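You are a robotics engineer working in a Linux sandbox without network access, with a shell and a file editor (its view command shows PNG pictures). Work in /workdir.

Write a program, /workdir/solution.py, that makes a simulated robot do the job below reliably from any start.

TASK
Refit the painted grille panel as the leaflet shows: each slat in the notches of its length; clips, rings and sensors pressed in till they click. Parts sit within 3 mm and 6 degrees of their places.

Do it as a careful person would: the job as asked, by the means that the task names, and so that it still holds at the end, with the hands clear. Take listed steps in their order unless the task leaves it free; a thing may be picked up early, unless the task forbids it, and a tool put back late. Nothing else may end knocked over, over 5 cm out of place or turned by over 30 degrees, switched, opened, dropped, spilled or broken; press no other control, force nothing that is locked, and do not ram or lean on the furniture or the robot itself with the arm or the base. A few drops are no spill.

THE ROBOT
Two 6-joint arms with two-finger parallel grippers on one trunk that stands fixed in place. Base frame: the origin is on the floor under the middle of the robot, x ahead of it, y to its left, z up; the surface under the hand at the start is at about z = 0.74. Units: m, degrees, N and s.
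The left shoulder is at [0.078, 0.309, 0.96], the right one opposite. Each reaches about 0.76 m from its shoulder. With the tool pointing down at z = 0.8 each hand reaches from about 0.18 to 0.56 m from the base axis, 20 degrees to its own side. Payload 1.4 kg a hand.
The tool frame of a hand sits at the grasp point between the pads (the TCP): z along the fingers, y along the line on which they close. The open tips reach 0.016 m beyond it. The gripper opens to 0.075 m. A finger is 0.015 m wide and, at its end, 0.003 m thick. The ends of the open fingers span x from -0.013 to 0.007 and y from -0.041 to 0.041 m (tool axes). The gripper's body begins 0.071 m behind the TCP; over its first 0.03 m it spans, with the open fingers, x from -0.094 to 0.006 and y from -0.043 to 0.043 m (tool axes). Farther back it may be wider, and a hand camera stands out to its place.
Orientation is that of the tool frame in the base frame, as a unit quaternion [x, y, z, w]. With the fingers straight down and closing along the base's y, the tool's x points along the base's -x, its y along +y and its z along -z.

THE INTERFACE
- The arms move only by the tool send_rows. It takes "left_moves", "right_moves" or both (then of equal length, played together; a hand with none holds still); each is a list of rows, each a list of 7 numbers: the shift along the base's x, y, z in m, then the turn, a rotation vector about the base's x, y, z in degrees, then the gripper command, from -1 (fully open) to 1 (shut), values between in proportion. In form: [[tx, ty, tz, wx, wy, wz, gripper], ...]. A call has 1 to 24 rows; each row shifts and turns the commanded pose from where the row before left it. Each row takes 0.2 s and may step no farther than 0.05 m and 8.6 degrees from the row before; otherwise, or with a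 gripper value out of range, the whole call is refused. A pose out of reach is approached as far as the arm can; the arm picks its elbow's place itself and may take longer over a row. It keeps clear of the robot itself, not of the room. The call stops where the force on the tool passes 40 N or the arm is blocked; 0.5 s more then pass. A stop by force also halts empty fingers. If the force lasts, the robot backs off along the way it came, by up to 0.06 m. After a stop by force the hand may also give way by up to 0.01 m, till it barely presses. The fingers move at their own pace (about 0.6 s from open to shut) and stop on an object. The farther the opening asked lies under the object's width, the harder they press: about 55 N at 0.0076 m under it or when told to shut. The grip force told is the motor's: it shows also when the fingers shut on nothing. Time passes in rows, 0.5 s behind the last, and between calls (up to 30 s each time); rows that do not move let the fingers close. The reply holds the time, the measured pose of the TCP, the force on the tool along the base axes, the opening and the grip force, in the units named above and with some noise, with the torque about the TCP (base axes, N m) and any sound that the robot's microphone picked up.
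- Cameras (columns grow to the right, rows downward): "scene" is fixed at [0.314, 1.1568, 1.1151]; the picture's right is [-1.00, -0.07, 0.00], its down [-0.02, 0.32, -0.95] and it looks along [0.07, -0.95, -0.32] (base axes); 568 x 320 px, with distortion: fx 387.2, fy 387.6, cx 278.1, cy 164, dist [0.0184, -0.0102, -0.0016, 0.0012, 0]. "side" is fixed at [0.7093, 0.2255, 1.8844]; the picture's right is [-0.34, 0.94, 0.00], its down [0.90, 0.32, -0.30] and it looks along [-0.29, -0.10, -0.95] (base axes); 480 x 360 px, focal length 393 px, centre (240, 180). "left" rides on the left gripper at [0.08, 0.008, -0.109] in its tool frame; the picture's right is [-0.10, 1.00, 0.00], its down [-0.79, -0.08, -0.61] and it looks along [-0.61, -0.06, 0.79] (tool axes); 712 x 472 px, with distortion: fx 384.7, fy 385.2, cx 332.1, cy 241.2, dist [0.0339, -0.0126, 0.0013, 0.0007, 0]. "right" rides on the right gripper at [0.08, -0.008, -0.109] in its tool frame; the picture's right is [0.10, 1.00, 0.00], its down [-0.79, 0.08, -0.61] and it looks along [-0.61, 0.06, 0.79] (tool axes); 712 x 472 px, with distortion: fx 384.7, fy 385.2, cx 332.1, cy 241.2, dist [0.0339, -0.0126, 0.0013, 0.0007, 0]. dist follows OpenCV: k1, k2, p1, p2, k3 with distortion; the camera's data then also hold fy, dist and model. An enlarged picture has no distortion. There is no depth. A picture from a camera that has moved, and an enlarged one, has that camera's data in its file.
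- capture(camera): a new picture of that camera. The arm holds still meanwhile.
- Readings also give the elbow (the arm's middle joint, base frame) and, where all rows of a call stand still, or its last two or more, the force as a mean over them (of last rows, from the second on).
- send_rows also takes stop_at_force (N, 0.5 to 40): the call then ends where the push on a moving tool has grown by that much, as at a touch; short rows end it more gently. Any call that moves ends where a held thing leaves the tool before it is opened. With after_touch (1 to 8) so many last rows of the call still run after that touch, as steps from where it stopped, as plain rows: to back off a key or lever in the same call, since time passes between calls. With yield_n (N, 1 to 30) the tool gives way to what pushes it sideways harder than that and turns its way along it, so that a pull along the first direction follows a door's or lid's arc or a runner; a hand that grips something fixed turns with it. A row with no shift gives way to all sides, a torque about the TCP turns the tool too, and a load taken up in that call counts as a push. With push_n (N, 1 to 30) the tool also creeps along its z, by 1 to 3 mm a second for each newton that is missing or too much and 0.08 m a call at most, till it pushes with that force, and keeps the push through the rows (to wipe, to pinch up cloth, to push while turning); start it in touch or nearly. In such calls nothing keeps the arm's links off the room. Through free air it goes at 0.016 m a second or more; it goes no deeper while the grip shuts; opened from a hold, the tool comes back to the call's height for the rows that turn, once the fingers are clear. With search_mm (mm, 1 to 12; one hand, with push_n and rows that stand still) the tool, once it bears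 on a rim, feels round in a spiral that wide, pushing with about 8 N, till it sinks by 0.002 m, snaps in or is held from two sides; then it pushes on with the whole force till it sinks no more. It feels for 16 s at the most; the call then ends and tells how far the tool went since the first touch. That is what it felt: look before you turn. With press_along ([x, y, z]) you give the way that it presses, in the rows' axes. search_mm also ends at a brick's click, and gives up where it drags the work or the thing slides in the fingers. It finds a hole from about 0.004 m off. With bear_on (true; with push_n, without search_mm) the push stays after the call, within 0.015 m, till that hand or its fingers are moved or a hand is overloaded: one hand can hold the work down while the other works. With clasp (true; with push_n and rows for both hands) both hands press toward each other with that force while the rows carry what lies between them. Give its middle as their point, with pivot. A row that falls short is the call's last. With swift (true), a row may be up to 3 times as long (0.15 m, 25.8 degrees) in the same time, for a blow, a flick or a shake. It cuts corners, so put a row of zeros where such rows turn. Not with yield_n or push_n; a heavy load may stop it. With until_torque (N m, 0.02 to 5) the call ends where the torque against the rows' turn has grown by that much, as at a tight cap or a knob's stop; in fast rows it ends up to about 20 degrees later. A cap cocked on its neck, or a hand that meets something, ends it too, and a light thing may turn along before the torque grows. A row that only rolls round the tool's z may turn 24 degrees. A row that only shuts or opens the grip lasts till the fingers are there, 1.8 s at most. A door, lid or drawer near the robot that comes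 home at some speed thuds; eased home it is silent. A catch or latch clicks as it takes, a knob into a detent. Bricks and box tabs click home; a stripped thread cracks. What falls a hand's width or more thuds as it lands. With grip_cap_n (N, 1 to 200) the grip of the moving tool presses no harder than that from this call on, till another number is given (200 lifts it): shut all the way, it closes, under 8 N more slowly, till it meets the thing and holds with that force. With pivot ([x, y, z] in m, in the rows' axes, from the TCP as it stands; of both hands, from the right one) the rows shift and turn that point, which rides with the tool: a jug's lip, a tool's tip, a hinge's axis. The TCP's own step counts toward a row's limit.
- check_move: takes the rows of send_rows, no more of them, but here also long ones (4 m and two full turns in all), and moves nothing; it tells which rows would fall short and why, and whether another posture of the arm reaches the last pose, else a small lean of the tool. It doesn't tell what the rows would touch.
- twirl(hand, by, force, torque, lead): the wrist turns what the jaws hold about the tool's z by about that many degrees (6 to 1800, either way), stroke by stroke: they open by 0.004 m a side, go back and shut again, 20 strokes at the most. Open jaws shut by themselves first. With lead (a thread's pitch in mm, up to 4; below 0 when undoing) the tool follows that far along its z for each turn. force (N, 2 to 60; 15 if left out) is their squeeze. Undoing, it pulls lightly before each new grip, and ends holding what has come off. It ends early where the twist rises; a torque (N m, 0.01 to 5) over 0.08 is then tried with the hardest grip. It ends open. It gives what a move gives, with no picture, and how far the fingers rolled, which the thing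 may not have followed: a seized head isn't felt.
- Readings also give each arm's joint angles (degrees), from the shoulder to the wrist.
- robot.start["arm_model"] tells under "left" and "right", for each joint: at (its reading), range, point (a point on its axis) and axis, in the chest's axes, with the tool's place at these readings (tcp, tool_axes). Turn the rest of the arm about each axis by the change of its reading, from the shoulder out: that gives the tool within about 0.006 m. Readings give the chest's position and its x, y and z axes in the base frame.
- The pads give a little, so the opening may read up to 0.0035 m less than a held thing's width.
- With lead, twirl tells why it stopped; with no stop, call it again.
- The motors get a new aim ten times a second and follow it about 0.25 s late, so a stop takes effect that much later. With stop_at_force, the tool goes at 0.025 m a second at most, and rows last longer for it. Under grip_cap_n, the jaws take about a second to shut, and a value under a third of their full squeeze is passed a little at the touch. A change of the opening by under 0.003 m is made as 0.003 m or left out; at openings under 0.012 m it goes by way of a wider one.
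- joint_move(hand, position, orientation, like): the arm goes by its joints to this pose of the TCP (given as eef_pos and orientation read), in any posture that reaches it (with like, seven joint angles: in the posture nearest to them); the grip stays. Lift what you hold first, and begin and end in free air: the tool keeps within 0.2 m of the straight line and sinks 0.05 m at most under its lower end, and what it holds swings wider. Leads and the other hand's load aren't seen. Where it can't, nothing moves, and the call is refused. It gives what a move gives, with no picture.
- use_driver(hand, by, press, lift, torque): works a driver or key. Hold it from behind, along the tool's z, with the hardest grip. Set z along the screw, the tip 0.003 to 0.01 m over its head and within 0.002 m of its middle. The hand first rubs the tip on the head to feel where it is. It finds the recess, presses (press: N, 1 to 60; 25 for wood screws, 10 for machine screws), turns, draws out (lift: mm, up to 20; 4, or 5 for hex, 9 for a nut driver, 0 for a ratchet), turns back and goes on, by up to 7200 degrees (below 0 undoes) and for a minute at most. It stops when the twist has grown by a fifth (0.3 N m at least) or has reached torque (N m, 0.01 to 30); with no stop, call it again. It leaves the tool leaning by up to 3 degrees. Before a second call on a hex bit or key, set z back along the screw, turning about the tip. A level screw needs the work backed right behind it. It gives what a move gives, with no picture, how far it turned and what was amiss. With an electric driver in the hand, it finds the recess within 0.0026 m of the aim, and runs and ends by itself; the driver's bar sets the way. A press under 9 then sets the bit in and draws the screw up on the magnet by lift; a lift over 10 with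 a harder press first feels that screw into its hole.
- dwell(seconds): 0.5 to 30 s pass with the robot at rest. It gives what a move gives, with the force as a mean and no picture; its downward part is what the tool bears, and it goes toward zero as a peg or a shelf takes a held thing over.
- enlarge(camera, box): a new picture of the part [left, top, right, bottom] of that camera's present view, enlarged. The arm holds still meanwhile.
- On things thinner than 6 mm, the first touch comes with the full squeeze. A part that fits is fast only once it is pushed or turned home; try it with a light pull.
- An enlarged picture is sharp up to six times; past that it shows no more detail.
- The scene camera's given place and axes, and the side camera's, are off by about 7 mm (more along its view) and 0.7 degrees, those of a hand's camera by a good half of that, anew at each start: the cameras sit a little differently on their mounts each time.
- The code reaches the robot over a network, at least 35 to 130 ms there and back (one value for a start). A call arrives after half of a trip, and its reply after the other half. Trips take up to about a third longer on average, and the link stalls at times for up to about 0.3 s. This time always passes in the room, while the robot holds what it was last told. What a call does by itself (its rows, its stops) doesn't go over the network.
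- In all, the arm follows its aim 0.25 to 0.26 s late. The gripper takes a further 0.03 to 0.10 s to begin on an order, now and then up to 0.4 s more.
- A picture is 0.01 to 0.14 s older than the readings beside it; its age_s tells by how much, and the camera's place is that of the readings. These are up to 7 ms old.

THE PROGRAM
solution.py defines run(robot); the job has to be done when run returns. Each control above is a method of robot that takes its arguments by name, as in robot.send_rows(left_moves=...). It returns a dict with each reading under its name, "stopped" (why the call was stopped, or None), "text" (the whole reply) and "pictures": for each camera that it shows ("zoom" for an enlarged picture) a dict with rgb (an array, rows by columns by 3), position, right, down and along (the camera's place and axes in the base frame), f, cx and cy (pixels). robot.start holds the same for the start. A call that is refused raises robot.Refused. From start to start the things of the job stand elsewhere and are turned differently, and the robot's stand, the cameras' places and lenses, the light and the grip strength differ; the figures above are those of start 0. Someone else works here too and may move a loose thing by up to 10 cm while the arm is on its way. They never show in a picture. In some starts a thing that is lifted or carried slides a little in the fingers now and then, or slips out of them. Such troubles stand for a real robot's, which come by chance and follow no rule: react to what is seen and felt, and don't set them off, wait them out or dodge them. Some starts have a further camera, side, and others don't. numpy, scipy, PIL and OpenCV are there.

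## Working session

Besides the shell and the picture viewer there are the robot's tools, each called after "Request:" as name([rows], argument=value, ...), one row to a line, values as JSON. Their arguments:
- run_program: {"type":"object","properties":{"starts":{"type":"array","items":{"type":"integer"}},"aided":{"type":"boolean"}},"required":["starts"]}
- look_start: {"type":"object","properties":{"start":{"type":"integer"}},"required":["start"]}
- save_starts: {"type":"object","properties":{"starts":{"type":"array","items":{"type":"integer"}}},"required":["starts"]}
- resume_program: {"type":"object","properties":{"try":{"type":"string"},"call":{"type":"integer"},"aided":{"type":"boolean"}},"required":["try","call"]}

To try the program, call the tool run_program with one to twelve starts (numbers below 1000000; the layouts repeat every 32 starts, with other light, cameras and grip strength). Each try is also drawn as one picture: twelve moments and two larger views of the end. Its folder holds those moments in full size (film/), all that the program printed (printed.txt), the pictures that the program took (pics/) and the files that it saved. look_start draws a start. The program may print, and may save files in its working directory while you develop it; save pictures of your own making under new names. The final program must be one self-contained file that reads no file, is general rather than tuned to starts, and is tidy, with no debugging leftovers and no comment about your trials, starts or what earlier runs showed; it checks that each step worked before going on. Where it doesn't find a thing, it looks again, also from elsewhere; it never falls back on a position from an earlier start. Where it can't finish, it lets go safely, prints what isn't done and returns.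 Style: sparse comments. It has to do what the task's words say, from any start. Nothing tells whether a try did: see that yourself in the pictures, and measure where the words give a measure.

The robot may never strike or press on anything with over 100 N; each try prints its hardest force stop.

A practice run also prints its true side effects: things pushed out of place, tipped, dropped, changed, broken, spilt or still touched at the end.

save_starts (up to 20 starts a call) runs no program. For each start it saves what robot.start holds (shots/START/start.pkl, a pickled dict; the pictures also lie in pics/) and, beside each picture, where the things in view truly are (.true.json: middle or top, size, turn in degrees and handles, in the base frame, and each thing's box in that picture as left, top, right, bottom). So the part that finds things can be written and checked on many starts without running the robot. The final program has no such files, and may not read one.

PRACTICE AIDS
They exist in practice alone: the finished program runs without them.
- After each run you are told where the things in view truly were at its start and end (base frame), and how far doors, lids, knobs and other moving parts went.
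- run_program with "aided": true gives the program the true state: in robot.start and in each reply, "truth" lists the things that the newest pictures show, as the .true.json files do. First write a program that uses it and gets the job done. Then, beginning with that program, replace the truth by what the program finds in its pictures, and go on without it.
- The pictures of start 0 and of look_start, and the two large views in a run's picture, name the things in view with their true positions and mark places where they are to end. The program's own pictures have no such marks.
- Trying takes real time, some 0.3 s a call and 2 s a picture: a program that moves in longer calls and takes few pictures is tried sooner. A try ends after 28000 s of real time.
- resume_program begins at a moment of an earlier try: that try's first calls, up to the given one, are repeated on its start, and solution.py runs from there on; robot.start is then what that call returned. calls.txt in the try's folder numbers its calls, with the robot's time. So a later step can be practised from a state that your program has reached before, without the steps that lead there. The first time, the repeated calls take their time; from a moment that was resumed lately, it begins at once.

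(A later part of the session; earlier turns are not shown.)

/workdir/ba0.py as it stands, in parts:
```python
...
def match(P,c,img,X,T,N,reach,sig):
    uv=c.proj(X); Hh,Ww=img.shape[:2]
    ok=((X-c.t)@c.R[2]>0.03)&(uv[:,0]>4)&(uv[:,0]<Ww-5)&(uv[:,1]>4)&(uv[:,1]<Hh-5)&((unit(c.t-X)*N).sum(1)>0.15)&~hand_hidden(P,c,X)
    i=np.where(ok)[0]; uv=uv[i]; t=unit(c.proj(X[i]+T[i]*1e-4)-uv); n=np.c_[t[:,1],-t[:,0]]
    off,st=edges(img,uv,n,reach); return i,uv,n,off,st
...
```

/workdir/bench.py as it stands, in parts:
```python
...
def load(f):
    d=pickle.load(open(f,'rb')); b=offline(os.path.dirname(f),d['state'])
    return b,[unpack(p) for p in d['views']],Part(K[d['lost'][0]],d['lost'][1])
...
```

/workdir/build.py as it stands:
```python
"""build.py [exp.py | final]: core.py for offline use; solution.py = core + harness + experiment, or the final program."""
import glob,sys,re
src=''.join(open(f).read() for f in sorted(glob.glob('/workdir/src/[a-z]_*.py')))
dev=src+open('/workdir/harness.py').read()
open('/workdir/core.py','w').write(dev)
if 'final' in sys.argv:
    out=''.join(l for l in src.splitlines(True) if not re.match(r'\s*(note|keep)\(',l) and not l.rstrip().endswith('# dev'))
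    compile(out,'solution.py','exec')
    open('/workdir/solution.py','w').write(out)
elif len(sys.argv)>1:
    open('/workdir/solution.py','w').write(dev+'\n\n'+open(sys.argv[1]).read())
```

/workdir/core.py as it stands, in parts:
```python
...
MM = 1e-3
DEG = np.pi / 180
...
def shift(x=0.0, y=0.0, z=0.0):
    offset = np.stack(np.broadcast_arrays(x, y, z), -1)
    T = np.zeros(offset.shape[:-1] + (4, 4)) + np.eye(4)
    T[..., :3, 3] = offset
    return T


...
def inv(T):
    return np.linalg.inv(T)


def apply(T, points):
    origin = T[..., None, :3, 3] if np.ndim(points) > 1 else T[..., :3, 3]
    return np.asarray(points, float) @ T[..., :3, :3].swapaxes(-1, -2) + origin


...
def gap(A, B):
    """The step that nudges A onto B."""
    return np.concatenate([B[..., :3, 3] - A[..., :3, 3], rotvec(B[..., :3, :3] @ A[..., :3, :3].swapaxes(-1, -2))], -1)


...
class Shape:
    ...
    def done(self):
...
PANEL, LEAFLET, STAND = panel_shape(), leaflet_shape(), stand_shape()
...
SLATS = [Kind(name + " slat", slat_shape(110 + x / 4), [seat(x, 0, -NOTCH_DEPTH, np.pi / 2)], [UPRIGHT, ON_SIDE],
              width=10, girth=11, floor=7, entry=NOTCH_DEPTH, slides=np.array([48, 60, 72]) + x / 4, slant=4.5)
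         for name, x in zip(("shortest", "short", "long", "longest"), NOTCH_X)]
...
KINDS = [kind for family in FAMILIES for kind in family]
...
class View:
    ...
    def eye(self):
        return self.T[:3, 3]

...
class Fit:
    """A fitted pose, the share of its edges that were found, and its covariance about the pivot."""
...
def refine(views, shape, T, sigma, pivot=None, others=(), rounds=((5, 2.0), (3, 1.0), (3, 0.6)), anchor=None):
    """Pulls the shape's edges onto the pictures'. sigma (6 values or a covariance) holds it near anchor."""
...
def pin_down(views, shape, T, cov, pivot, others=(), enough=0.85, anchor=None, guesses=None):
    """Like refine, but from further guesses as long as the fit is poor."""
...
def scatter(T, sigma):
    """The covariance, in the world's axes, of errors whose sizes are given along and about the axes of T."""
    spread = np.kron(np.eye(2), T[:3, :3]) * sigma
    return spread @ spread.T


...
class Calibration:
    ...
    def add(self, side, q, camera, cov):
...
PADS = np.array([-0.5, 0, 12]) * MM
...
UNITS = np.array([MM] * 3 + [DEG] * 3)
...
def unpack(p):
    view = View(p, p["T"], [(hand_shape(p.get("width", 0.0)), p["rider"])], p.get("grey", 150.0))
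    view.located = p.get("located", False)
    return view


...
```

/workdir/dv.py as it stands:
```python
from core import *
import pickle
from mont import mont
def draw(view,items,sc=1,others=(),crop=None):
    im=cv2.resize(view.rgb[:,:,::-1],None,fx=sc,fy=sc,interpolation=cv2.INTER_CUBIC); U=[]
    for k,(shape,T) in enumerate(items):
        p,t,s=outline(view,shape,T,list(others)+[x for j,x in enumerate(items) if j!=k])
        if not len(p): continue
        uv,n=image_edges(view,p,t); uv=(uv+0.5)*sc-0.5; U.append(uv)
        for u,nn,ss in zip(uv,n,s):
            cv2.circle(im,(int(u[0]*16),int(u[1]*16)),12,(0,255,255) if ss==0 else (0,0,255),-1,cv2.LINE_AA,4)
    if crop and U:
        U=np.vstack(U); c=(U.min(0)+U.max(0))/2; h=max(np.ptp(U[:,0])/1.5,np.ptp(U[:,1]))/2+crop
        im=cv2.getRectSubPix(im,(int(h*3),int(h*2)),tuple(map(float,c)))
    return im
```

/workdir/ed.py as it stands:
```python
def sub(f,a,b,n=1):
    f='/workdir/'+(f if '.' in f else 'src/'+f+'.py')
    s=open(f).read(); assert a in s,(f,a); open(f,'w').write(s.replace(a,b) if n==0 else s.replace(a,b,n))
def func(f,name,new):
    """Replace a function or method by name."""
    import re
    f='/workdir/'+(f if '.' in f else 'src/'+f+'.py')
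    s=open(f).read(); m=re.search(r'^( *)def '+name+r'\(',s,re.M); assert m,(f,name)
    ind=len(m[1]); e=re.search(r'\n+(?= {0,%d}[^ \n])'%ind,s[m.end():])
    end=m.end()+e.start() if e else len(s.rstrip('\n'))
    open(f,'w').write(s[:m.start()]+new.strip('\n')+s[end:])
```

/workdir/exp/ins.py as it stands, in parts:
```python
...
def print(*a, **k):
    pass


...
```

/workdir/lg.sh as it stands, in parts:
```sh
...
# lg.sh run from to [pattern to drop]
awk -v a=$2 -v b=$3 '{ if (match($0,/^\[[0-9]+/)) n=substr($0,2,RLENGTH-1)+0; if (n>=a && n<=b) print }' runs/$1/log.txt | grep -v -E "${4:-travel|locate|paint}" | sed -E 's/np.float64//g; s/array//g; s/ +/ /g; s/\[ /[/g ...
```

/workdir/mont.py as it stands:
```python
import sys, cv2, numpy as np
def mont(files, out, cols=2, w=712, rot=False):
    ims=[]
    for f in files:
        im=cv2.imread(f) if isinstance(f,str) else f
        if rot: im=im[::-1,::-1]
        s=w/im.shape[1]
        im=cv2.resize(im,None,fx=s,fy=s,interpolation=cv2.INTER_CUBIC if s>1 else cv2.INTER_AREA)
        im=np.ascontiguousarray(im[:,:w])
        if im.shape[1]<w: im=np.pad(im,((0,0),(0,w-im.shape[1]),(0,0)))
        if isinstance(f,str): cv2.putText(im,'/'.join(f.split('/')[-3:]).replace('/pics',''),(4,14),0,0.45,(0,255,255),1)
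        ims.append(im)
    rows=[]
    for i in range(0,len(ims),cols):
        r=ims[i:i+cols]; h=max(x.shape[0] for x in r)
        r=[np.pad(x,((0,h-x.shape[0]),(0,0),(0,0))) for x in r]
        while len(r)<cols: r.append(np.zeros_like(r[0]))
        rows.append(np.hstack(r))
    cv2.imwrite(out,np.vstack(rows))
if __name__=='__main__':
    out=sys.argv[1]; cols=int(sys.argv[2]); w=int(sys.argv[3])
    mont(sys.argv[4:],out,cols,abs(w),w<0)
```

```bash
cd /workdir && for r in 99 105 107; do echo == $r; grep -E "SITS|TROUBLE|found|ENTERED|HEIGHT .*(slat|trim)" runs/019_start$r/log.txt | grep -v -E "SITS (push|fog|park)" | sed -E 's/np.float64//g; s/ +/ /g' | cut -c1-210; done; echo; grep -B6 -A3 "stopped" runs/019_start100/log.txt | sed -E 's/np.float64//g; s/ +/ /g' | cut -c1-210
```

```text
== 99
[72 127s] ENTERED long slat [-0.8 -1.2 1.7] [-1.3 -2.8 0.3 -0.7 0.2 -0.2] [-3.3 0. 0.5]
[75 142s] HEIGHT long slat -0.5 [-0.5 1.8 -0.3 -0.2 -0.3 1.1] [ 1.3 -3.3 3.2]
[82 153s] SITS long slat [(0.52, 162, (2.0)), (0.57, 165, (3.4))] 1.0 [True, True]
[100 178s] ENTERED short slat [-2.7 1.6 3.7] [ 1.3 -1. 2.1 -0.5 -0.5 -0. ] [ 0.5 -0.9 2.7]
[103 193s] HEIGHT short slat 0.9 [0.4 8.6 0.3 0.8 0.3 0.4] [-2.8 -1.2 5. ]
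[110 202s] SITS short slat [(0.29, 103, (1.2)), (0.42, 129, (16.0))] 1.0 [True, True]
[113 209s] SITS short slat [(0.35, 141, (1.3)), (0.48, 173, (15.6))] 0.8 [True, True]
[113 209s] TROUBLE a short slat isn't in its seat
[120 227s] found [('short sla', True, 0.72, (0.69, 1.0, 148, 0.6, 152, 0.77), [-12.0, 10.0, 5.0], 5)]
[135 256s] ENTERED short slat [ 1.6 -0.9 2. ] [-0.8 -4.8 1.1 -1.3 -0.4 0.4] [-3.2 -1.5 0.8]
[138 271s] HEIGHT short slat -1.7 [ 0.8 -1.6 -1.1 -0.6 -0.1 1.1] [-0.9 -0.9 -0.2]
[145 279s] SITS short slat [(0.23, 107, (1.6)), (0.54, 112, (10.1))] 1.0 [True, True]
[148 286s] SITS short slat [(0.3, 138, (2.1)), (0.52, 144, (14.2))] 1.0 [True, True]
[148 286s] TROUBLE a short slat isn't in its seat
[155 301s] found [('short sla', True, 0.64, (0.65, 1.0, 130, 0.6, 117, 0.69), [-11.0, 0.0, 7.0], 6)]
[170 329s] ENTERED short slat [-0.3 0. 2. ] [ 0.2 -3.2 0.6 -0.7 0.2 0.1] [-0.8 -0.9 0.8]
[173 343s] HEIGHT short slat -3.8 [ 0.8 0.5 -3.2 -0.7 0.4 0.6] [ 2. -1.3 -0.4]
[180 355s] SITS short slat [(0.45, 148, (1.6)), (0.44, 147, (2.1))] 0.95 [True, True]
[202 391s] ENTERED shortest slat [-1.4 -1.7 5.5] [ 1.8 2.4 4. 0.5 -0.5 -0.3] [-1.2 -0.4 0.8]
[205 406s] HEIGHT shortest slat -1.8 [ 2.9 -1.5 -1.2 0.8 -0.3 -0.1] [ 2.1 2.9 -1.3]
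[212 418s] SITS shortest slat [(0.49, 129, (1.3)), (0.51, 131, (2.8))] 0.84 [True, True]
[231 451s] ENTERED longest slat [-0.8 -0. 4. ] [-0.1 -2.9 2.5 -0.6 -0.3 0.1] [-2.8 -0.4 1. ]
[234 466s] HEIGHT longest slat -0.3 [ 0.3 1.8 -0.4 0.1 -0.4 0.4] [ 3.1 -2.8 1.6]
[241 475s] SITS longest slat [(0.46, 117, (1.4)), (0.53, 122, (3.7))] 1.0 [True, True]
[256 499s] ENTERED side trim [3.2 0.4 2.6] [-0.9 0.7 1. 0.2 0.2 0.2] [-2.8 0.4 4.9]
[259 514s] HEIGHT side trim 0.3 [ 2.5 0.3 0.5 0.5 -0.3 0.3] [0.2 0.7 7. ]
[266 526s] SITS side trim [(0.8, 259, (0.9)), (0.81, 259, (0.9))] 1.0 [True, True]
[284 556s] ENTERED side trim [ 3.7 -0.5 2.7] [-0.5 -1. 1.2 0.1 0. -0.3] [-1.1 -1. 1.1]
[287 571s] HEIGHT side trim 0.1 [ 2.7 0.7 0.4 0.4 -0.7 0.3] [0.5 1.8 3.2]
[294 582s] SITS side trim [(0.8, 265, (1.1)), (0.8, 265, (1.2))] 1.0 [True, True]
== 105
[72 136s] ENTERED short slat [9.6 3.5 2.1] [ 3. -12.1 2.2 -2.4 -0.6 -0.2] [-2.5 -9.2 10.6]
[80 146s] ENTERED short slat [-6.3 -1.4 3.3] [-0.9 2.2 1.2 0.2 0. 0.5] [-1.6 0.1 1.3]
[83 161s] HEIGHT short slat 0.4 [-0.5 14.6 -1.4 2.1 -0.1 0.2] [ 0.9 -1.9 4.3]
[90 171s] SITS short slat [(0.3, 128, (1.3)), (0.35, 148, (9.9))] 0.97 [True, True]
[92 174s] SITS short slat [(0.41, 163, (1.8)), (0.47, 167, (4.8))] 0.59 [True, True]
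[92 174s] TROUBLE a short slat isn't in its seat
[98 186s] found [('short sla', True, 0.68, (0.69, 1.0, 160, 0.67, 146, 0.73), [-15.0, 15.0, 6.0], 7)]
[114 220s] ENTERED short slat [-5.7 1.6 3. ] [ 1.4 1.8 1.2 -0.2 -0.5 0.2] [-2. -0.1 0.5]
[117 235s] HEIGHT short slat 1.1 [ 2.2 14.2 -0.1 1.5 -0.5 0.1] [ 0.8 -2.8 5. ]
[124 245s] SITS short slat [(0.31, 129, (1.2)), (0.41, 152, (9.8))] 0.98 [True, True]
[126 248s] SITS short slat [(0.35, 170, (1.9)), (0.41, 185, (8.7))] 0.6 [True, True]
[126 248s] TROUBLE a short slat isn't in its seat
[132 259s] found [('short sla', True, 0.61, (0.58, 1.0, 127, 0.66, 129, 0.66), [-12.0, 16.0, 4.0], 7), ('longest s', False, 0.39, (0.77, 1.0, 48), [-142.0, -157.0, -19.0], 0)]
[148 295s] ENTERED short slat [ 0.1 -0.6 1.1] [-0.5 -3.8 -0.3 -0.6 0.1 -0. ] [-2.7 -1.3 1.2]
[151 310s] HEIGHT short slat -1.0 [ 0.7 1.1 -1.2 0.2 -0. 0.7] [-0.5 -5.2 8.2]
[158 320s] SITS short slat [(0.46, 130, (1.8)), (0.48, 130, (2.9))] 1.0 [True, True]
[177 348s] ENTERED shortest slat [-0.5 -0.7 0.7] [-0.9 -3.1 -0.4 -0.9 -0.4 0. ] [-1.9 -2. 0.2]
[180 363s] HEIGHT shortest slat -0.5 [ 0.5 1.1 -0.2 -0.5 -0.8 0.4] [ 1.8 -4. 6.5]
[187 372s] SITS shortest slat [(0.49, 121, (1.8)), (0.51, 122, (2.5))] 1.0 [True, True]
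[210 408s] ENTERED longest slat [-3. -0.5 2.4] [-0.7 -0.7 1.2 -0.8 -0.4 -0. ] [-2.5 -0.8 0.4]
[213 423s] HEIGHT longest slat 0.4 [ 0.9 4.4 1.1 -0.6 -0.5 0.6] [ 1.7 -4.3 5.3]
[220 432s] SITS longest slat [(0.51, 138, (1.5)), (0.56, 138, (3.4))] 1.0 [True, True]
[242 469s] ENTERED long slat [-0.9 0.6 4.1] [-0.6 2.7 2.8 0.8 -0.1 0. ] [-2.7 0. 0.2]
[245 484s] HEIGHT long slat -1.7 [ 1.5 -1.2 -1. 0.7 -0.5 0. ] [3.6 3.6 2.4]
[254 500s] SITS long slat [(0.55, 126, (1.6)), (0.49, 132, (2.6))] 1.0 [True, True]
[269 524s] ENTERED side trim [ 2. 0.4 -0.4] [-2.1 0.5 -1.9 -0.2 0. -0. ] [-3.7 -0.2 2.7]
[272 539s] HEIGHT side trim -0.3 [ 0.8 0.9 0.1 0.3 -0.6 0.3] [-6.4 -0.8 22. ]
[279 551s] SITS side trim [(0.84, 269, (1.1)), (0.84, 269, (1.1))] 1.0 [True, True]
[297 587s] ENTERED side trim [ 1.8 -2.3 4.8] [ 2.2 1. 2.9 0.2 -0.8 0.2] [-1.3 -2.1 1.4]
[300 602s] HEIGHT side trim 2.4 [ 0.8 1.4 2. -0. -0.9 -0.2] [1.4 3.4 2.5]
[309 623s] SITS side trim [(0.83, 255, (1.2)), (0.82, 255, (1.3))] 1.0 [True, True]
== 107
[61 109s] TROUBLE a shortest slat slipped out of the fingers
[67 119s] found [('long slat', False, 0.83, (0.83, 1.0, 98), [-218.0, -127.0, -19.0], 0), ('shortest ', False, 0.81, (0.81, 1.0, 93), [-165.0, -118.0, -19.0], 0), ('shortest ', True, 0.36, (0.61, 0.33, 339, 0.9
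[84 157s] ENTERED long slat [-2.1 0.1 0.2] [-0.1 -1.8 -1.7 -0.1 -0.4 -0.1] [-2.3 0. 0.5]
[87 172s] HEIGHT long slat -1.6 [ 1. 3.5 -1.9 0.4 -0.1 0.5] [ 0.7 -2.2 5.2]
[94 184s] SITS long slat [(0.61, 126, (2.5)), (0.6, 127, (2.6))] 1.0 [True, True]
[110 213s] ENTERED short slat [-2.3 0.6 2.7] [ 0.6 -1.5 1.1 -0.4 0.1 -0.1] [-3.2 0.2 -0.5]
[113 228s] HEIGHT short slat -0.7 [ 1.8 3.4 -0.8 0.1 0.3 0.7] [ 1. -3.2 5.1]
[120 241s] SITS short slat [(0.49, 147, (1.6)), (0.54, 146, (2.0))] 0.95 [True, True]
[130 258s] TROUBLE a longest slat slipped out of the fingers
[137 270s] found [('longest s', False, 0.79, (0.79, 1.0, 112), [-121.0, 178.0, -19.0], 0)]
[154 304s] ENTERED shortest slat [-0.1 -0. 2.2] [-0. -3.5 1. -0.9 -0.3 0.2] [-1.4 -1.9 -0.3]
[157 319s] HEIGHT shortest slat -0.5 [ 1.1 1. -0.5 -0. -0.7 0.5] [ 2.5 -4.9 5.8]
[164 330s] SITS shortest slat [(0.46, 129, (2.1)), (0.48, 129, (3.4))] 0.93 [True, True]
[180 364s] ENTERED longest slat [-2.6 1. 2.7] [ 0.8 -1.2 1.1 -0.4 -0.4 -0.1] [-0.8 0.1 -0.9]
[183 379s] HEIGHT longest slat -0.5 [ 1.1 3.8 -0.2 -0.3 -0.4 0.5] [ 3.3 -3.3 4.3]
[190 388s] SITS longest slat [(0.6, 116, (1.2)), (0.61, 122, (3.8))] 1.0 [True, True]
[204 414s] ENTERED side trim [ 4.1 -0.2 1.3] [-0. -0.7 -0.3 -0. 0.2 -0. ] [-1.6 -0.2 0.1]
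[207 430s] HEIGHT side trim -1.0 [ 2. 1. -0.8 0.1 -0.4 0.1] [0.5 1.1 4.3]
[214 441s] SITS side trim [(0.85, 289, (1.4)), (0.86, 289, (1.5))] 1.0 [True, True]
[230 471s] ENTERED side trim [ 4.7 -1.3 3.4] [ 0.5 -0.3 2.1 -0.3 -0.6 0.4] [-1.1 0.2 0.7]
[233 486s] HEIGHT side trim 2.9 [ 5.7 0.3 3.5 -0.3 -1.2 1.3] [ 0.5 -0.6 4.7]
[241 500s] SITS side trim [(0.71, 269, (4.1)), (0.9, 265, (8.4))] 1.0 [True, True]
[243 506s] SITS side trim [(0.63, 228, (4.1)), (0.85, 231, (8.6))] 1.0 [True, True]
[243 506s] TROUBLE a side trim isn't in its seat
[250 520s] found [('side trim', True, 0.79, (0.75, 1.0, 386, 0.93, 302, 0.82), [1.0, 109.0, 12.0], 5), ('side trim', True, 0.38, (0.47, 1.0, 195, 0.53, 165, 0.47), [-85.0, 3.0, -7.0], 165), ('side trim', False,
[263 546s] ENTERED side trim [1.5 0.4 2. ] [-2.4 -0. 0.4 0.4 0.3 -0.2] [-3.2 0.7 3.8]
[266 561s] HEIGHT side trim -0.2 [ 1.5 0.6 -0.1 0.4 -0.2 0.1] [ 0.7 -0.6 6.6]
[273 574s] SITS side trim [(0.83, 268, (1.0)), (0.83, 268, (1.0))] 1.0 [True, True]

[209 412s] take left side trim cost 5.7 tilt (-5, 0, 12) miss [16.3 4.3 -2.2 1.2 -0.3 -0.2]
[210 414s] travel left [-179. 329. 24.] miss [ 1.9 -1.2 1.3] [-0.8 -0.4 0. ] None
[211 414s] locate left doubt 2.7 score 0.98 33 off [ 1.33 -0.25 0.25 -0.33 -0.35 -0.22]
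[211 414s] spot side trim 0.8 (0.8, 1.0, 141) moved [0.4 0. 0.2] True
[211 414s] take left side trim cost 5.7 tilt (-5, 0, 11) miss [-0.1 -0.3 0.8 -0.3 -0.3 0.2]
[212 415s] at part [-0.7 -0.5 0.2 -0.1 -0.2 0.1]
[213 416s] stopped stopped in row 1 (left hand): the force on the tool passed its limit at 40 N (the readings are from after the stop); the commanded pose is now the measured one
[213 416s] gripped 17.2
[215 417s] locate left doubt 2.7 score 0.98 32 off [ 0.48 0.19 -1.02 -0.11 -0.05 -0.15]
[215 417s] hold 0.73 90 [ 1.1 -0.1 -0.3 -0.2 0. -0.1] width 17.2 True
```

```bash
cd /workdir && W=170 ./lg.sh 019_start105 56 152 "locate|paint|travel|sink|wider|stock|identify|costs|take|at part|found" | head -70;  W=170 ./lg.sh 019_start99 86 175 "locate|paint|travel|sink|wider|stock|identify|costs|take|at part|found|present"; sed -n '/^NOTCH_X/,/^def trim_shape/p' src/b_shapes.py
```

```text
[57 110s] spot short slat 0.72 (0.72, 1.0, 74) moved [-0.4 0.9 -0.] True
[61 114s] gripped 9.5
[63 115s] hold 0.83 47 [0.4 0.0 0.1 0.4 -0.0 0.4] width 9.5 True
[63 115s] truth-est [15.6 -2.2 -4.7] z 0.774 tilt 0 est 0.2 yaw -1.2
[63 115s] put 0.0 (-6, 0, -90)
[63 115s] present miss [102.0 21.7 19.1 0.4 -7.1 -178.8]
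[66 126s] SLID? 0.41 22 0.62 24
[66 126s] SLID? 0.62 24 0.95 24
[66 126s] hold 0.95 24 [-3.9 -0.2 5.8 0.6 -0.1 -0.2] width 9.5 True
[66 126s] truth-est [14.2 0.5 1.2] z 0.799 tilt 5 est 5.0 yaw -1.7
[66 126s] present miss [-0.3 2.9 3.4 0.5 -0.4 -0.5]
[72 136s] ENTERED short slat [9.6 3.5 2.1] [3.0 -12.1 2.2 -2.4 -0.6 -0.2] [-2.5 -9.2 10.6]
[72 136s] truth-est [14.0 -4.8 3.] z 0.792 tilt 7 est 6.9 yaw -2.0
[74 137s] put 0.0 (-6, 1, -90)
[74 137s] present miss [2.4 -14.5 3.6 1.2 0.5 0.5]
[76 138s] hold 0.99 24 [-0.1 -0.1 0.0 0.1 -0.0 -0.2] width 9.5 True
[76 138s] truth-est [14.2 -1.5 1.4] z 0.804 tilt 4 est 4.9 yaw -1.0
[76 138s] present miss [-0.7 1.0 -1.5 0.5 0.3 0.2]
[80 146s] ENTERED short slat [-6.3 -1.4 3.3] [-0.9 2.2 1.2 0.2 0.0 0.5] [-1.6 0.1 1.3]
[80 146s] truth-est [13.8 -2.7 2.2] z 0.788 tilt 4 est 4.3 yaw -1.7
[83 161s] HEIGHT short slat 0.4 [-0.5 14.6 -1.4 2.1 -0.1 0.2] [0.9 -1.9 4.3]
[83 161s] truth-est [14.1 -3.4 2.5] z 0.776 tilt 3 est 2.1 yaw -1.4
[90 171s] SITS short slat [(0.3, 128, (1.3)), (0.35, 148, (9.9))] 0.97 [True, True]
[90 171s] truth-est [13.0 11.7 -1.2] z 0.773 tilt 5 est 0.1 yaw -1.1
[92 174s] SITS short slat [(0.41, 163, (1.8)), (0.47, 167, (4.8))] 0.59 [True, True]
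[92 174s] truth-est [12.1 12.3 -0.4] z 0.773 tilt 5 est 0.1 yaw -1.1
[92 174s] TROUBLE a short slat isn't in its seat
[92 174s] truth-est [12.1 12.3 -0.4] z 0.773 tilt 5 est 0.1 yaw -1.1
[100 202s] spot short slat 0.47 (0.47, 1.0, 98) moved [0.3 -0.8 -0.1] True
[104 207s] gripped 9.2
[106 208s] hold 0.8 45 [-0.1 0.4 0.1 0.5 -0.0 -1.] width 9.2 True
[106 208s] truth-est [12.4 -3.5 -5.2] z 0.797 tilt 8 est 7.8 yaw -1.2
[106 208s] put 0.0 (0, 0, -91)
[106 208s] present miss [0.8 -30.7 -9.7 -8.6 -6.6 -0.1]
[108 211s] SLID? 0.56 30 0.67 29
[108 211s] SLID? 0.56 30 0.9 30
[108 211s] hold 0.9 30 [-3.6 -0.8 7.2 1.2 -0.5 0.1] width 9.2 True
[108 211s] truth-est [12.6 -0.3 1.3] z 0.795 tilt 3 est 5.0 yaw -1.9
[108 211s] present miss [1.1 2.6 5.5 0.3 -1.3 0.3]
[110 212s] hold 0.9 31 [0.0 0.0 0.0 0.0 -0.0 0.1] width 9.2 True
[110 212s] truth-est [13.0 0.2 1.7] z 0.798 tilt 3 est 4.6 yaw -1.2
[110 212s] present miss [2.0 1.2 2.8 0.1 -0.4 -0.]
[114 220s] ENTERED short slat [-5.7 1.6 3.] [1.4 1.8 1.2 -0.2 -0.5 0.2] [-2.0 -0.1 0.5]
[114 220s] truth-est [12.7 -1.8 2.6] z 0.787 tilt 4 est 4.7 yaw -1.2
[117 235s] HEIGHT short slat 1.1 [2.2 14.2 -0.1 1.5 -0.5 0.1] [0.8 -2.8 5.]
[117 235s] truth-est [12.5 -1.7 2.9] z 0.776 tilt 4 est 1.5 yaw -2.2
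[124 245s] SITS short slat [(0.31, 129, (1.2)), (0.41, 152, (9.8))] 0.98 [True, True]
[124 245s] truth-est [14.3 12.2 -0.1] z 0.773 tilt 10 est 0.1 yaw -1.1
[126 248s] SITS short slat [(0.35, 170, (1.9)), (0.41, 185, (8.7))] 0.6 [True, True]
[126 248s] truth-est [13.9 12.5 0.3] z 0.773 tilt 10 est 0.1 yaw -1.1
[126 248s] TROUBLE a short slat isn't in its seat
[126 248s] truth-est [13.9 12.5 0.3] z 0.773 tilt 10 est 0.1 yaw -1.1
[134 276s] spot short slat 0.55 (0.55, 1.0, 106) moved [-0.1 -2.3 -0.2] True
[140 283s] gripped 9.2
[142 284s] hold 0.76 46 [-0.6 0.3 0.1 0.4 -0.0 -0.7] width 9.2 True
[142 284s] truth-est [12.1 -1.3 -2.1] z 0.797 tilt 7 est 6.9 yaw -1.3
[142 284s] put 0.0 (0, 0, -91)
[142 284s] present miss [3.3 -29.7 -7.5 -8.7 5.5 -0.3]
[144 287s] hold 0.66 27 [-0.1 -0.1 0.0 0.0 -0.0 -0.] width 9.2 True
[144 287s] truth-est [12.2 -1.4 -2.1] z 0.799 tilt 3 est 4.4 yaw -2.1
[144 287s] present miss [-0.3 -0.4 -2.8 -0.1 0.7 -0.]
[148 295s] ENTERED short slat [0.1 -0.6 1.1] [-0.5 -3.8 -0.3 -0.6 0.1 -0.] [-2.7 -1.3 1.2]
[148 295s] truth-est [12.5 -3.9 -1.7] z 0.781 tilt 4 est 5.1 yaw -2.1
[151 310s] HEIGHT short slat -1.0 [0.7 1.1 -1.2 0.2 -0.0 0.7] [-0.5 -5.2 8.2]
[151 310s] truth-est [12.3 -3.7 -0.4] z 0.771 tilt 0 est 0.2 yaw -1.8
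[86 160s] spot short slat 0.78 (0.78, 1.0, 83) moved [-1.3 -1.3 0.] True
[92 165s] gripped 9.5
[94 166s] hold 0.73 46 [0.4 -0.6 -0.0 -0.1 0.0 0.4] width 9.5 True
[94 166s] truth-est [2.0 4.3 -1.3] z 0.775 tilt 0 est 0.1 yaw 1.5
[94 166s] put 0.2 (0, 0, -90)
[96 170s] SLID? 0.52 19 0.59 22
[96 170s] SLID? 0.52 19 0.95 26
[96 170s] hold 0.95 26 [-1.6 0.2 6.9 1.1 -0.2 -0.8] width 9.5 True
[96 170s] truth-est [1.9 7.2 4.8] z 0.799 tilt 4 est 4.3 yaw 0.1
[100 178s] ENTERED short slat [-2.7 1.6 3.7] [1.3 -1.0 2.1 -0.5 -0.5 -0.] [0.5 -0.9 2.7]
[100 178s] truth-est [1.1 5.9 5.] z 0.79 tilt 5 est 5.0 yaw 0.1
[103 193s] HEIGHT short slat 0.9 [0.4 8.6 0.3 0.8 0.3 0.4] [-2.8 -1.2 5.]
[103 193s] truth-est [1.0 5.4 6.1] z 0.779 tilt 2 est 0.9 yaw -0.4
[110 202s] SITS short slat [(0.29, 103, (1.2)), (0.42, 129, (16.0))] 1.0 [True, True]
[110 202s] truth-est [2.4 15.6 3.5] z 0.776 tilt 5 est 0.1 yaw 0.0
[113 209s] SITS short slat [(0.35, 141, (1.3)), (0.48, 173, (15.6))] 0.8 [True, True]
[113 209s] truth-est [2.3 15.9 3.4] z 0.776 tilt 5 est 0.1 yaw 0.0
[113 209s] TROUBLE a short slat isn't in its seat
[113 209s] truth-est [2.3 15.9 3.4] z 0.776 tilt 5 est 0.1 yaw 0.0
[122 239s] spot short slat 0.55 (0.55, 1.0, 118) moved [-0.5 -0.4 -0.1] True
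[127 244s] gripped 9.5
[129 246s] hold 0.68 41 [-0.7 0.1 -0.1 -0.1 0.1 -0.6] width 9.5 True
[129 246s] truth-est [1.0 5.7 1.3] z 0.801 tilt 3 est 4.7 yaw 0.1
[129 246s] put 0.2 (6, 0, -91)
[131 248s] SLID? 0.6 25 0.68 29
[131 248s] SLID? 0.6 25 0.89 30
[131 248s] hold 0.89 30 [-2.0 -0.4 6.5 1.2 -0.4 0.2] width 9.5 True
[131 248s] truth-est [1.7 8.3 5.1] z 0.803 tilt 6 est 4.9 yaw 0.5
[135 256s] ENTERED short slat [1.6 -0.9 2.] [-0.8 -4.8 1.1 -1.3 -0.4 0.4] [-3.2 -1.5 0.8]
[135 256s] truth-est [0.9 7.7 6.] z 0.791 tilt 7 est 5.8 yaw -0.4
[138 271s] HEIGHT short slat -1.7 [0.8 -1.6 -1.1 -0.6 -0.1 1.1] [-0.9 -0.9 -0.2]
[138 271s] truth-est [0.9 7.3 6.3] z 0.778 tilt 2 est 0.6 yaw -0.1
[145 279s] SITS short slat [(0.23, 107, (1.6)), (0.54, 112, (10.1))] 1.0 [True, True]
[145 279s] truth-est [2.6 5.9 3.3] z 0.776 tilt 3 est 0.0 yaw 1.0
[148 286s] SITS short slat [(0.3, 138, (2.1)), (0.52, 144, (14.2))] 1.0 [True, True]
[148 286s] truth-est [2.6 5.9 3.2] z 0.776 tilt 3 est 0.0 yaw 1.0
[148 286s] TROUBLE a short slat isn't in its seat
[148 286s] truth-est [2.6 5.9 3.2] z 0.776 tilt 3 est 0.0 yaw 1.0
[157 313s] spot short slat 0.69 (0.69, 1.0, 74) moved [-1.4 -0.3 -0.1] True
[161 317s] gripped 9.2
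[163 319s] SLID? 0.41 31 0.59 30
[163 319s] SLID? 0.41 31 0.96 33
[163 319s] hold 0.96 33 [-3.0 -0.2 6.1 0.9 -0.3 -0.2] width 9.2 True
[163 319s] truth-est [1.0 7.5 4.] z 0.798 tilt 7 est 6.8 yaw 0.2
[163 319s] put 0.2 (0, 1, -90)
[165 320s] hold 0.86 30 [-0.1 0.1 0.0 -0.0 -0.0 -0.] width 9.2 True
[165 320s] truth-est [1.0 7.6 4.4] z 0.804 tilt 5 est 4.4 yaw -0.0
[170 329s] ENTERED short slat [-0.3 0.0 2.] [0.2 -3.2 0.6 -0.7 0.2 0.1] [-0.8 -0.9 0.8]
[170 329s] truth-est [0.6 4.9 5.] z 0.789 tilt 6 est 5.2 yaw -0.2
[173 343s] HEIGHT short slat -3.8 [0.8 0.5 -3.2 -0.7 0.4 0.6] [2.0 -1.3 -0.4]
[173 343s] truth-est [0.0 5.0 5.3] z 0.775 tilt 2 est 0.8 yaw -0.7
NOTCH_X = (-39, -13, 13, 39)
NOTCH_DEPTH = 10
BOSSES = [(x, side * (110 + x / 4)) for side in (1, -1) for x in (-57, 57)]
BOSS_HEIGHT = 6
FOG_HOLES = [(22, 181), (22, -181)]
SENSOR_HOLES = [(-44, 166), (-44, -166)]


def panel_shape():
    s = Shape()
    for side in (1, -1):
        def at(x, y, z=0):
            return x, side * (y + x / 4), z

        for z, step in ((0, 6), (-22, 18)):
            s.line((75, 0, z), (75, side * 203, z), step)
            s.line((-75, 0, z), (-75, side * 181, z), step)
            s.line((58, side * 220, z), (-14, side * 220, z), step * 0.6)
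            s.line((-28, side * 215.64, z), (-65, side * 195.45, z), step * 0.6)
        for x in (53, -53):
            s.line((x, 0, 0), at(x, 98), 6)
        walls = [-53] + [x + d for x in NOTCH_X for d in (-5.8, 5.8)] + [53]
        for a, b in zip(walls[::2], walls[1::2]):
            s.line(at(a, 98), at(b, 98), 3.5, margin=1.5)
            s.prism([at(x, y)[:2] for x in (a, b) for y in (98, 113)], -22, 0)
        for x in NOTCH_X:
            end = side * (110.8 + x / 4)
            s.line((x - 5.8, end, 0), (x + 5.8, end, 0), 3, margin=1.5)
            for wall in (x - 5.8, x + 5.8):
                s.line(at(wall, 98), (wall, end, 0), 3, margin=1.5)
        s.prism([at(x, y)[:2] for x in (-53, 53) for y in (98, 113)], -22, -NOTCH_DEPTH - 0.5, DARK)
        s.prism([at(-75, 112)[:2], at(75, 112)[:2], (75, side * 220), (-20, side * 220), (-75, side * 190)], -22, 0)
        s.prism([(side * x, y * (113 + side * x / 4)) for x in (53, 75) for y in (1, -1)], -22, 0)
    s.prism([(x, y * (98 + x / 4)) for x in (53, -53) for y in (1, -1)], -22, -19.5, DARK)
    s.prism([(x, y) for x in (91, -91) for y in (236, -236)], -30, -22)
    for x, y in ((80, 60), (80, -60), (-80, 60), (-80, -60), (0, 225), (0, -225)):
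        dx, dy = (5, 12) if x else (12, 5)
        s.prism([(x + i * dx, y + j * dy) for i in (1, -1) for j in (1, -1)], -22, -12)
    for xy in BOSSES:
        s.drum(5.8, 0, 5.8, BOSS_HEIGHT, DARK, xy)
        s.circle(5.8, 0, 10, xy)
        s.circle(5.6, BOSS_HEIGHT - 0.2, 10, xy)
    for xy in FOG_HOLES:
        s.circle(21.3, 0, 32, xy)
    for xy in SENSOR_HOLES:
        s.circle(8, 0, 16, xy)
    return s.done()


def slat_shape(half):
    s = Shape()
    cap = half - 16
    s.bar((-cap, cap), (-5, 5), (0, 18), DARK, 14, 0.8, skip=[UP])
    s.bar((-cap, cap), (-4.8, 4.8), (18, 22), CHROME, 14, 1.3, skip=[-UP])
    for side in (1, -1):
        s.bar(sorted((side * (cap - 2), side * half)), (-5, 5), (0, 10), DARK, 14, 0.8, skip=[(-side, 0, 0)])
        s.line((-cap, 5 * side, 18.4), (cap, 5 * side, 18.4), 14)
        s.line((side * cap, -5, 18.4), (side * cap, 5, 18.4), 1.6)
    return s.done()


def trim_shape():
```

```bash
cd /workdir && python3 - <<'E'
from ed import sub, func
sub('c_vision', '''    """A fitted pose, the share of its edges that were found, and its covariance about the pivot."""

    def __init__(self, T, score=0.0, count=0, cov=None):
        self.T, self.score, self.count = T, score, count
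''', '''    """A fitted pose, the shares of its edges that were found within one pixel and within two, and its covariance about the pivot."""

    def __init__(self, T, score=0.0, rough=0.0, count=0, cov=None):
        self.T, self.score, self.rough, self.count = T, score, rough, count
''')
sub('c_vision', '''    close = np.abs(offsets - (J @ step)[:, None]) < 1.0
    return Fit(T, float((close * merit).max(1).mean()), len(J), np.linalg.inv(known))
''', '''    misses = np.abs(offsets - (J @ step)[:, None])
    return Fit(T, *(((misses < pixels) * merit).max(1).mean() for pixels in (1, 2)), len(J), np.linalg.inv(known))
''')
E
grep -n "Fit(" src/*.py; python3 build.py; cat > t50.py <<'E'
import sys,pickle,glob,re
from core import *
K={k.name:k for k in KINDS}
def trial(run,n,first=True):
    p,name,fitT,start=pickle.load(open(f'runs/{run}/hold{n}.pkl','rb'))
    view=unpack(p); kind=K[name]; O=[(PANEL,np.eye(4))]
    tool=view.T@p['rider']; pads=apply(tool,PADS)
    sigma=np.array([1.5*MM,.5*MM,1.2*MM,.7*DEG,2*DEG,.7*DEG]) if kind.round else np.array([1.0*MM,.4*MM,.3*MM,.4*DEG,.2*DEG,.5*DEG])
    swivel=8 if kind.round else 1 if kind in SLATS else 4
    loose=scatter(tool,(4*MM,.6*MM,3*MM,DEG,swivel*DEG,DEG))
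    fit=refine([view],kind.shape,start,scatter(tool,sigma*(1 if first else .5)),pads,O)
    out=[fit]+[pin_down([view],kind.shape,start,c,pads,O,0.9,guesses=loose) for c in (scatter(tool,sigma),loose)]
    if max(f.score for f in out)<fit.score+.15: return
    print(run[4:],n,name[:10],' | '.join('%.2f %.2f %d %s'%(f.score,f.rough,f.count,(gap(shift(*PADS),inv(tool)@f.T@inv(inv(tool)@start)@shift(*PADS))/UNITS).round(1)[[0,2,4]]) for f in out))
np.set_printoptions(suppress=True)
for f in sorted(glob.glob('runs/01[89]_*/log.txt')):
    run=f.split('/')[1]; done=set(); last=''
    for l in open(f):
        if 'gripped' in l: g=int(re.match(r'\[(\d+)',l)[1])
        m=re.match(r'\[(\d+) .*SLID\? (.*)',l)
        if m and m[1] not in done:
            done.add(m[1]); trial(run,m[1],int(m[1])-g<=2)
E
python3 t50.py 2>&1 | sed -E 's/ +/ /g; s/\[ /[/g' | head -100
```

```text
src/c_vision.py:223:            return Fit(T)
src/c_vision.py:236:    return Fit(T, *(((misses < pixels) * merit).max(1).mean() for pixels in (1, 2)), len(J), np.linalg.inv(known))
start13 120 shortest s 0.58 0.63 22 [-0.1 0. -0. ] | 0.81 0.86 22 [-1. -0. 0.] | 0.81 0.86 22 [-1.2 0.7 -0.1]
start13 242 push clip 0.35 0.40 49 [0.5 -0.6 0.7] | 0.93 0.98 54 [2.8 0.5 -0.3] | 0.91 0.98 55 [3. 0.3 -0.4]
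start15 95 longest sl 0.54 0.69 20 [0.1 0. -0. ] | 0.81 0.95 22 [-1.7 -0. 0. ] | 0.86 0.95 22 [-2.5 2.6 -0. ]
start42 189 side trim 0.40 0.55 59 [-0.6 0. 0.1] | 0.42 0.55 59 [-0.6 0. 0.1] | 0.71 0.83 52 [-3.3 -2.6 3.7]
start44 472 fog light 0.39 0.57 161 [0.4 0.5 0.3] | 0.84 0.90 160 [2.7 1. -0.5] | 0.84 0.90 160 [2.7 1. -0.5]
start44 527 parking se 0.56 0.68 58 [0.1 -0.2 -0. ] | 0.60 0.68 58 [0.1 -0.2 -0.1] | 0.75 0.85 72 [3.6 -5. 10.9]
start71 214 longest sl 0.58 0.69 51 [-0.5 0. 0. ] | 0.86 0.95 53 [2.4 -0.1 0.1] | 0.86 0.95 53 [2.5 0.3 0.5]
start71 323 push clip 0.21 0.32 18 [0.8 0.4 0.3] | 0.82 0.82 20 [2.1 0.9 0.4] | 0.88 0.88 24 [5.3 -4.4 9.4]
start101 399 push clip 0.26 0.27 51 [0.1 -0.4 0.9] | 0.90 0.97 56 [2.5 0.8 1. ] | 0.89 0.97 55 [3.6 -1. 1.8]
start101 613 parking se 0.23 0.36 60 [0.6 -0.7 -0.3] | 0.91 0.97 59 [-3.8 -2. -0.4] | 0.91 0.97 58 [-3.8 -2. -0.5]
start102 66 longest sl 0.57 0.57 28 [0.4 0. -0. ] | 0.50 0.57 28 [0.6 0.1 -0. ] | 0.73 0.90 30 [-1. 6. 0.]
start102 213 side trim 0.53 0.73 60 [1. 0. -0.2] | 0.72 0.87 63 [1.8 0. -0.1] | 0.76 0.91 62 [0.5 2.1 -1.4]
start102 253 push clip 0.34 0.35 50 [-1. -0.8 0.2] | 0.90 0.99 47 [-2.4 -2.2 -1. ] | 0.92 0.99 47 [-2.2 -2.7 -1. ]
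start103 200 side trim 0.35 0.44 65 [-0.1 -0.1 0. ] | 0.40 0.47 64 [-0.8 -0.1 0. ] | 0.71 0.90 99 [8. 15.2 4. ]
start103 218 side trim 0.45 0.61 47 [1.1 0. -0. ] | 0.47 0.63 47 [1.1 0.1 -0. ] | 0.63 0.80 46 [-4. 7.7 -1.1]
start103 253 side trim 0.55 0.70 51 [1.7 0.2 0.1] | 0.55 0.70 51 [1.5 0.2 0.1] | 0.93 0.95 54 [-6.5 8.4 0.3]
start103 322 side trim 0.57 0.71 45 [0.7 0.2 -0. ] | 0.59 0.75 45 [0.7 0.2 -0. ] | 0.75 0.83 47 [-1.8 8.4 -0.2]
start103 355 side trim 0.55 0.66 44 [0.4 0.1 -0. ] | 0.55 0.66 44 [0.4 0.1 -0. ] | 0.79 0.87 44 [-3.5 7.5 0.5]
start103 431 side trim 0.49 0.60 46 [0.1 0.1 -0. ] | 0.49 0.60 46 [0.1 0.1 -0. ] | 0.69 0.82 49 [-2.9 8.4 -0.4]
start103 500 side trim 0.59 0.73 51 [0.8 0.1 0.1] | 0.61 0.73 51 [0.8 0.1 0.1] | 0.93 0.96 54 [-6.7 7.9 -0.1]
start103 768 fog light 0.16 0.21 65 [1.2 -0.3 1.2] | 0.69 0.82 46 [-3.4 -5.5 1.3] | 0.67 0.78 53 [-3.3 -6.3 0.1]
start104 223 push clip 0.31 0.31 45 [0.2 -0.1 -0.1] | 0.92 0.98 57 [2.7 2.5 -1.5] | 0.90 0.98 57 [2.3 3. -1.6]
start104 254 push clip 0.35 0.35 44 [0.3 -0.6 0.9] | 0.94 0.98 49 [1.8 1.3 0.9] | 0.92 0.98 50 [1.6 1.7 1.6]
start104 543 fog light 0.41 0.54 115 [0.8 -0.7 -0.9] | 0.74 0.82 101 [-3.7 0.5 0.4] | 0.81 0.86 100 [-5.1 2.3 -0.1]
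start105 66 short slat 0.41 0.68 22 [-0. 0. -0.] | 0.62 0.91 24 [-2.4 0. 0. ] | 0.95 0.99 24 [-3.8 5.8 -0.1]
start105 108 short slat 0.56 0.60 30 [-0.1 0. -0. ] | 0.67 0.70 29 [-1.5 -0. 0. ] | 0.90 0.93 30 [-3.6 7.2 -0.5]
start105 234 long slat 0.58 0.86 52 [-0.2 0. 0.1] | 0.84 0.89 54 [2.4 0.2 -0. ] | 0.93 0.98 55 [1.9 2.2 -0.3]
start105 535 fog light 0.26 0.36 151 [0.2 0.8 -0.4] | 0.77 0.82 147 [-3. 0.2 -0.6] | 0.76 0.81 148 [-3.1 0.2 -0.7]
start106 211 side trim 0.38 0.43 70 [0.2 -0.1 -0.2] | 0.47 0.62 66 [-2. -0. -0.2] | 0.78 0.87 51 [-5.2 -2.5 3.3]
start106 225 side trim 0.39 0.46 65 [0.3 0. 0.2] | 0.65 0.77 59 [-4.6 -0.5 -0.3] | 0.78 0.84 50 [-3.4 -3.3 0.3]
start106 472 push clip 0.32 0.34 46 [-0. -0.5 0.9] | 0.91 0.99 48 [2.4 0.3 -0.8] | 0.90 0.99 55 [1.9 1.9 2.8]
start107 224 side trim 0.46 0.58 67 [1. 0.1 0.1] | 0.62 0.71 64 [-1.5 0.1 0.1] | 0.73 0.86 64 [-1.5 1.4 1.3]
start107 358 push clip 0.68 0.86 15 [-0.6 -0. 0.3] | 0.70 0.79 16 [-1. 0.5 1.3] | 0.85 0.89 19 [0.6 -2.9 10.1]
start98 386 push clip 0.30 0.35 38 [1.4 -0.3 -0.2] | 0.98 0.98 45 [3. -0.1 -0.8] | 0.96 0.98 45 [3.2 -0.4 -1. ]
start99 96 short slat 0.52 0.57 19 [0. 0. -0.] | 0.59 0.68 22 [-0. 0. -0.] | 0.95 0.95 26 [-1.6 6.9 -0.2]
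start99 131 short slat 0.60 0.79 25 [-0.2 0. 0. ] | 0.68 0.68 29 [-0.2 0. -0. ] | 0.89 0.96 30 [-2. 6.4 -0.4]
start99 163 short slat 0.41 0.70 31 [0. 0.1 -0. ] | 0.56 0.89 30 [-1.4 0.1 0. ] | 0.96 0.96 33 [-3. 6.1 -0.3]
start99 196 shortest s 0.34 0.42 35 [0.3 0. 0. ] | 0.59 0.76 35 [-1.8 -0.2 0.1] | 0.76 0.82 32 [-0.9 3.4 0. ]
start99 250 side trim 0.37 0.48 72 [-0. -0.3 -0.3] | 0.75 0.86 67 [-3.4 -0.2 -0.3] | 0.74 0.86 68 [-3.5 -0.1 -0.4]
```

```bash
cd /workdir && cat > t53.py <<'E'
from dv import *
import sys
K={k.name:k for k in KINDS}
ims=[]
for run,n in (('019_start99',96),('019_start105',108),('019_start105',66)):
    p,name,T,start=pickle.load(open(f'runs/{run}/hold{n}.pkl','rb')); v=unpack(p)
    for TT in (start,T):
        im=draw(v,[(K[name].shape,TT)],4,others=[(PANEL,np.eye(4))])
        im=im[:1300,800:1900]
        ims.append(np.ascontiguousarray((255*(im/255.)**0.7).astype(np.uint8)))
mont(ims,'tmp/a.png',3,620) if 0 else mont([ims[k] for k in (0,2,4,1,3,5)],'tmp/a.png',3,620)
E
python3 t53.py
```

```text
(no output)
```

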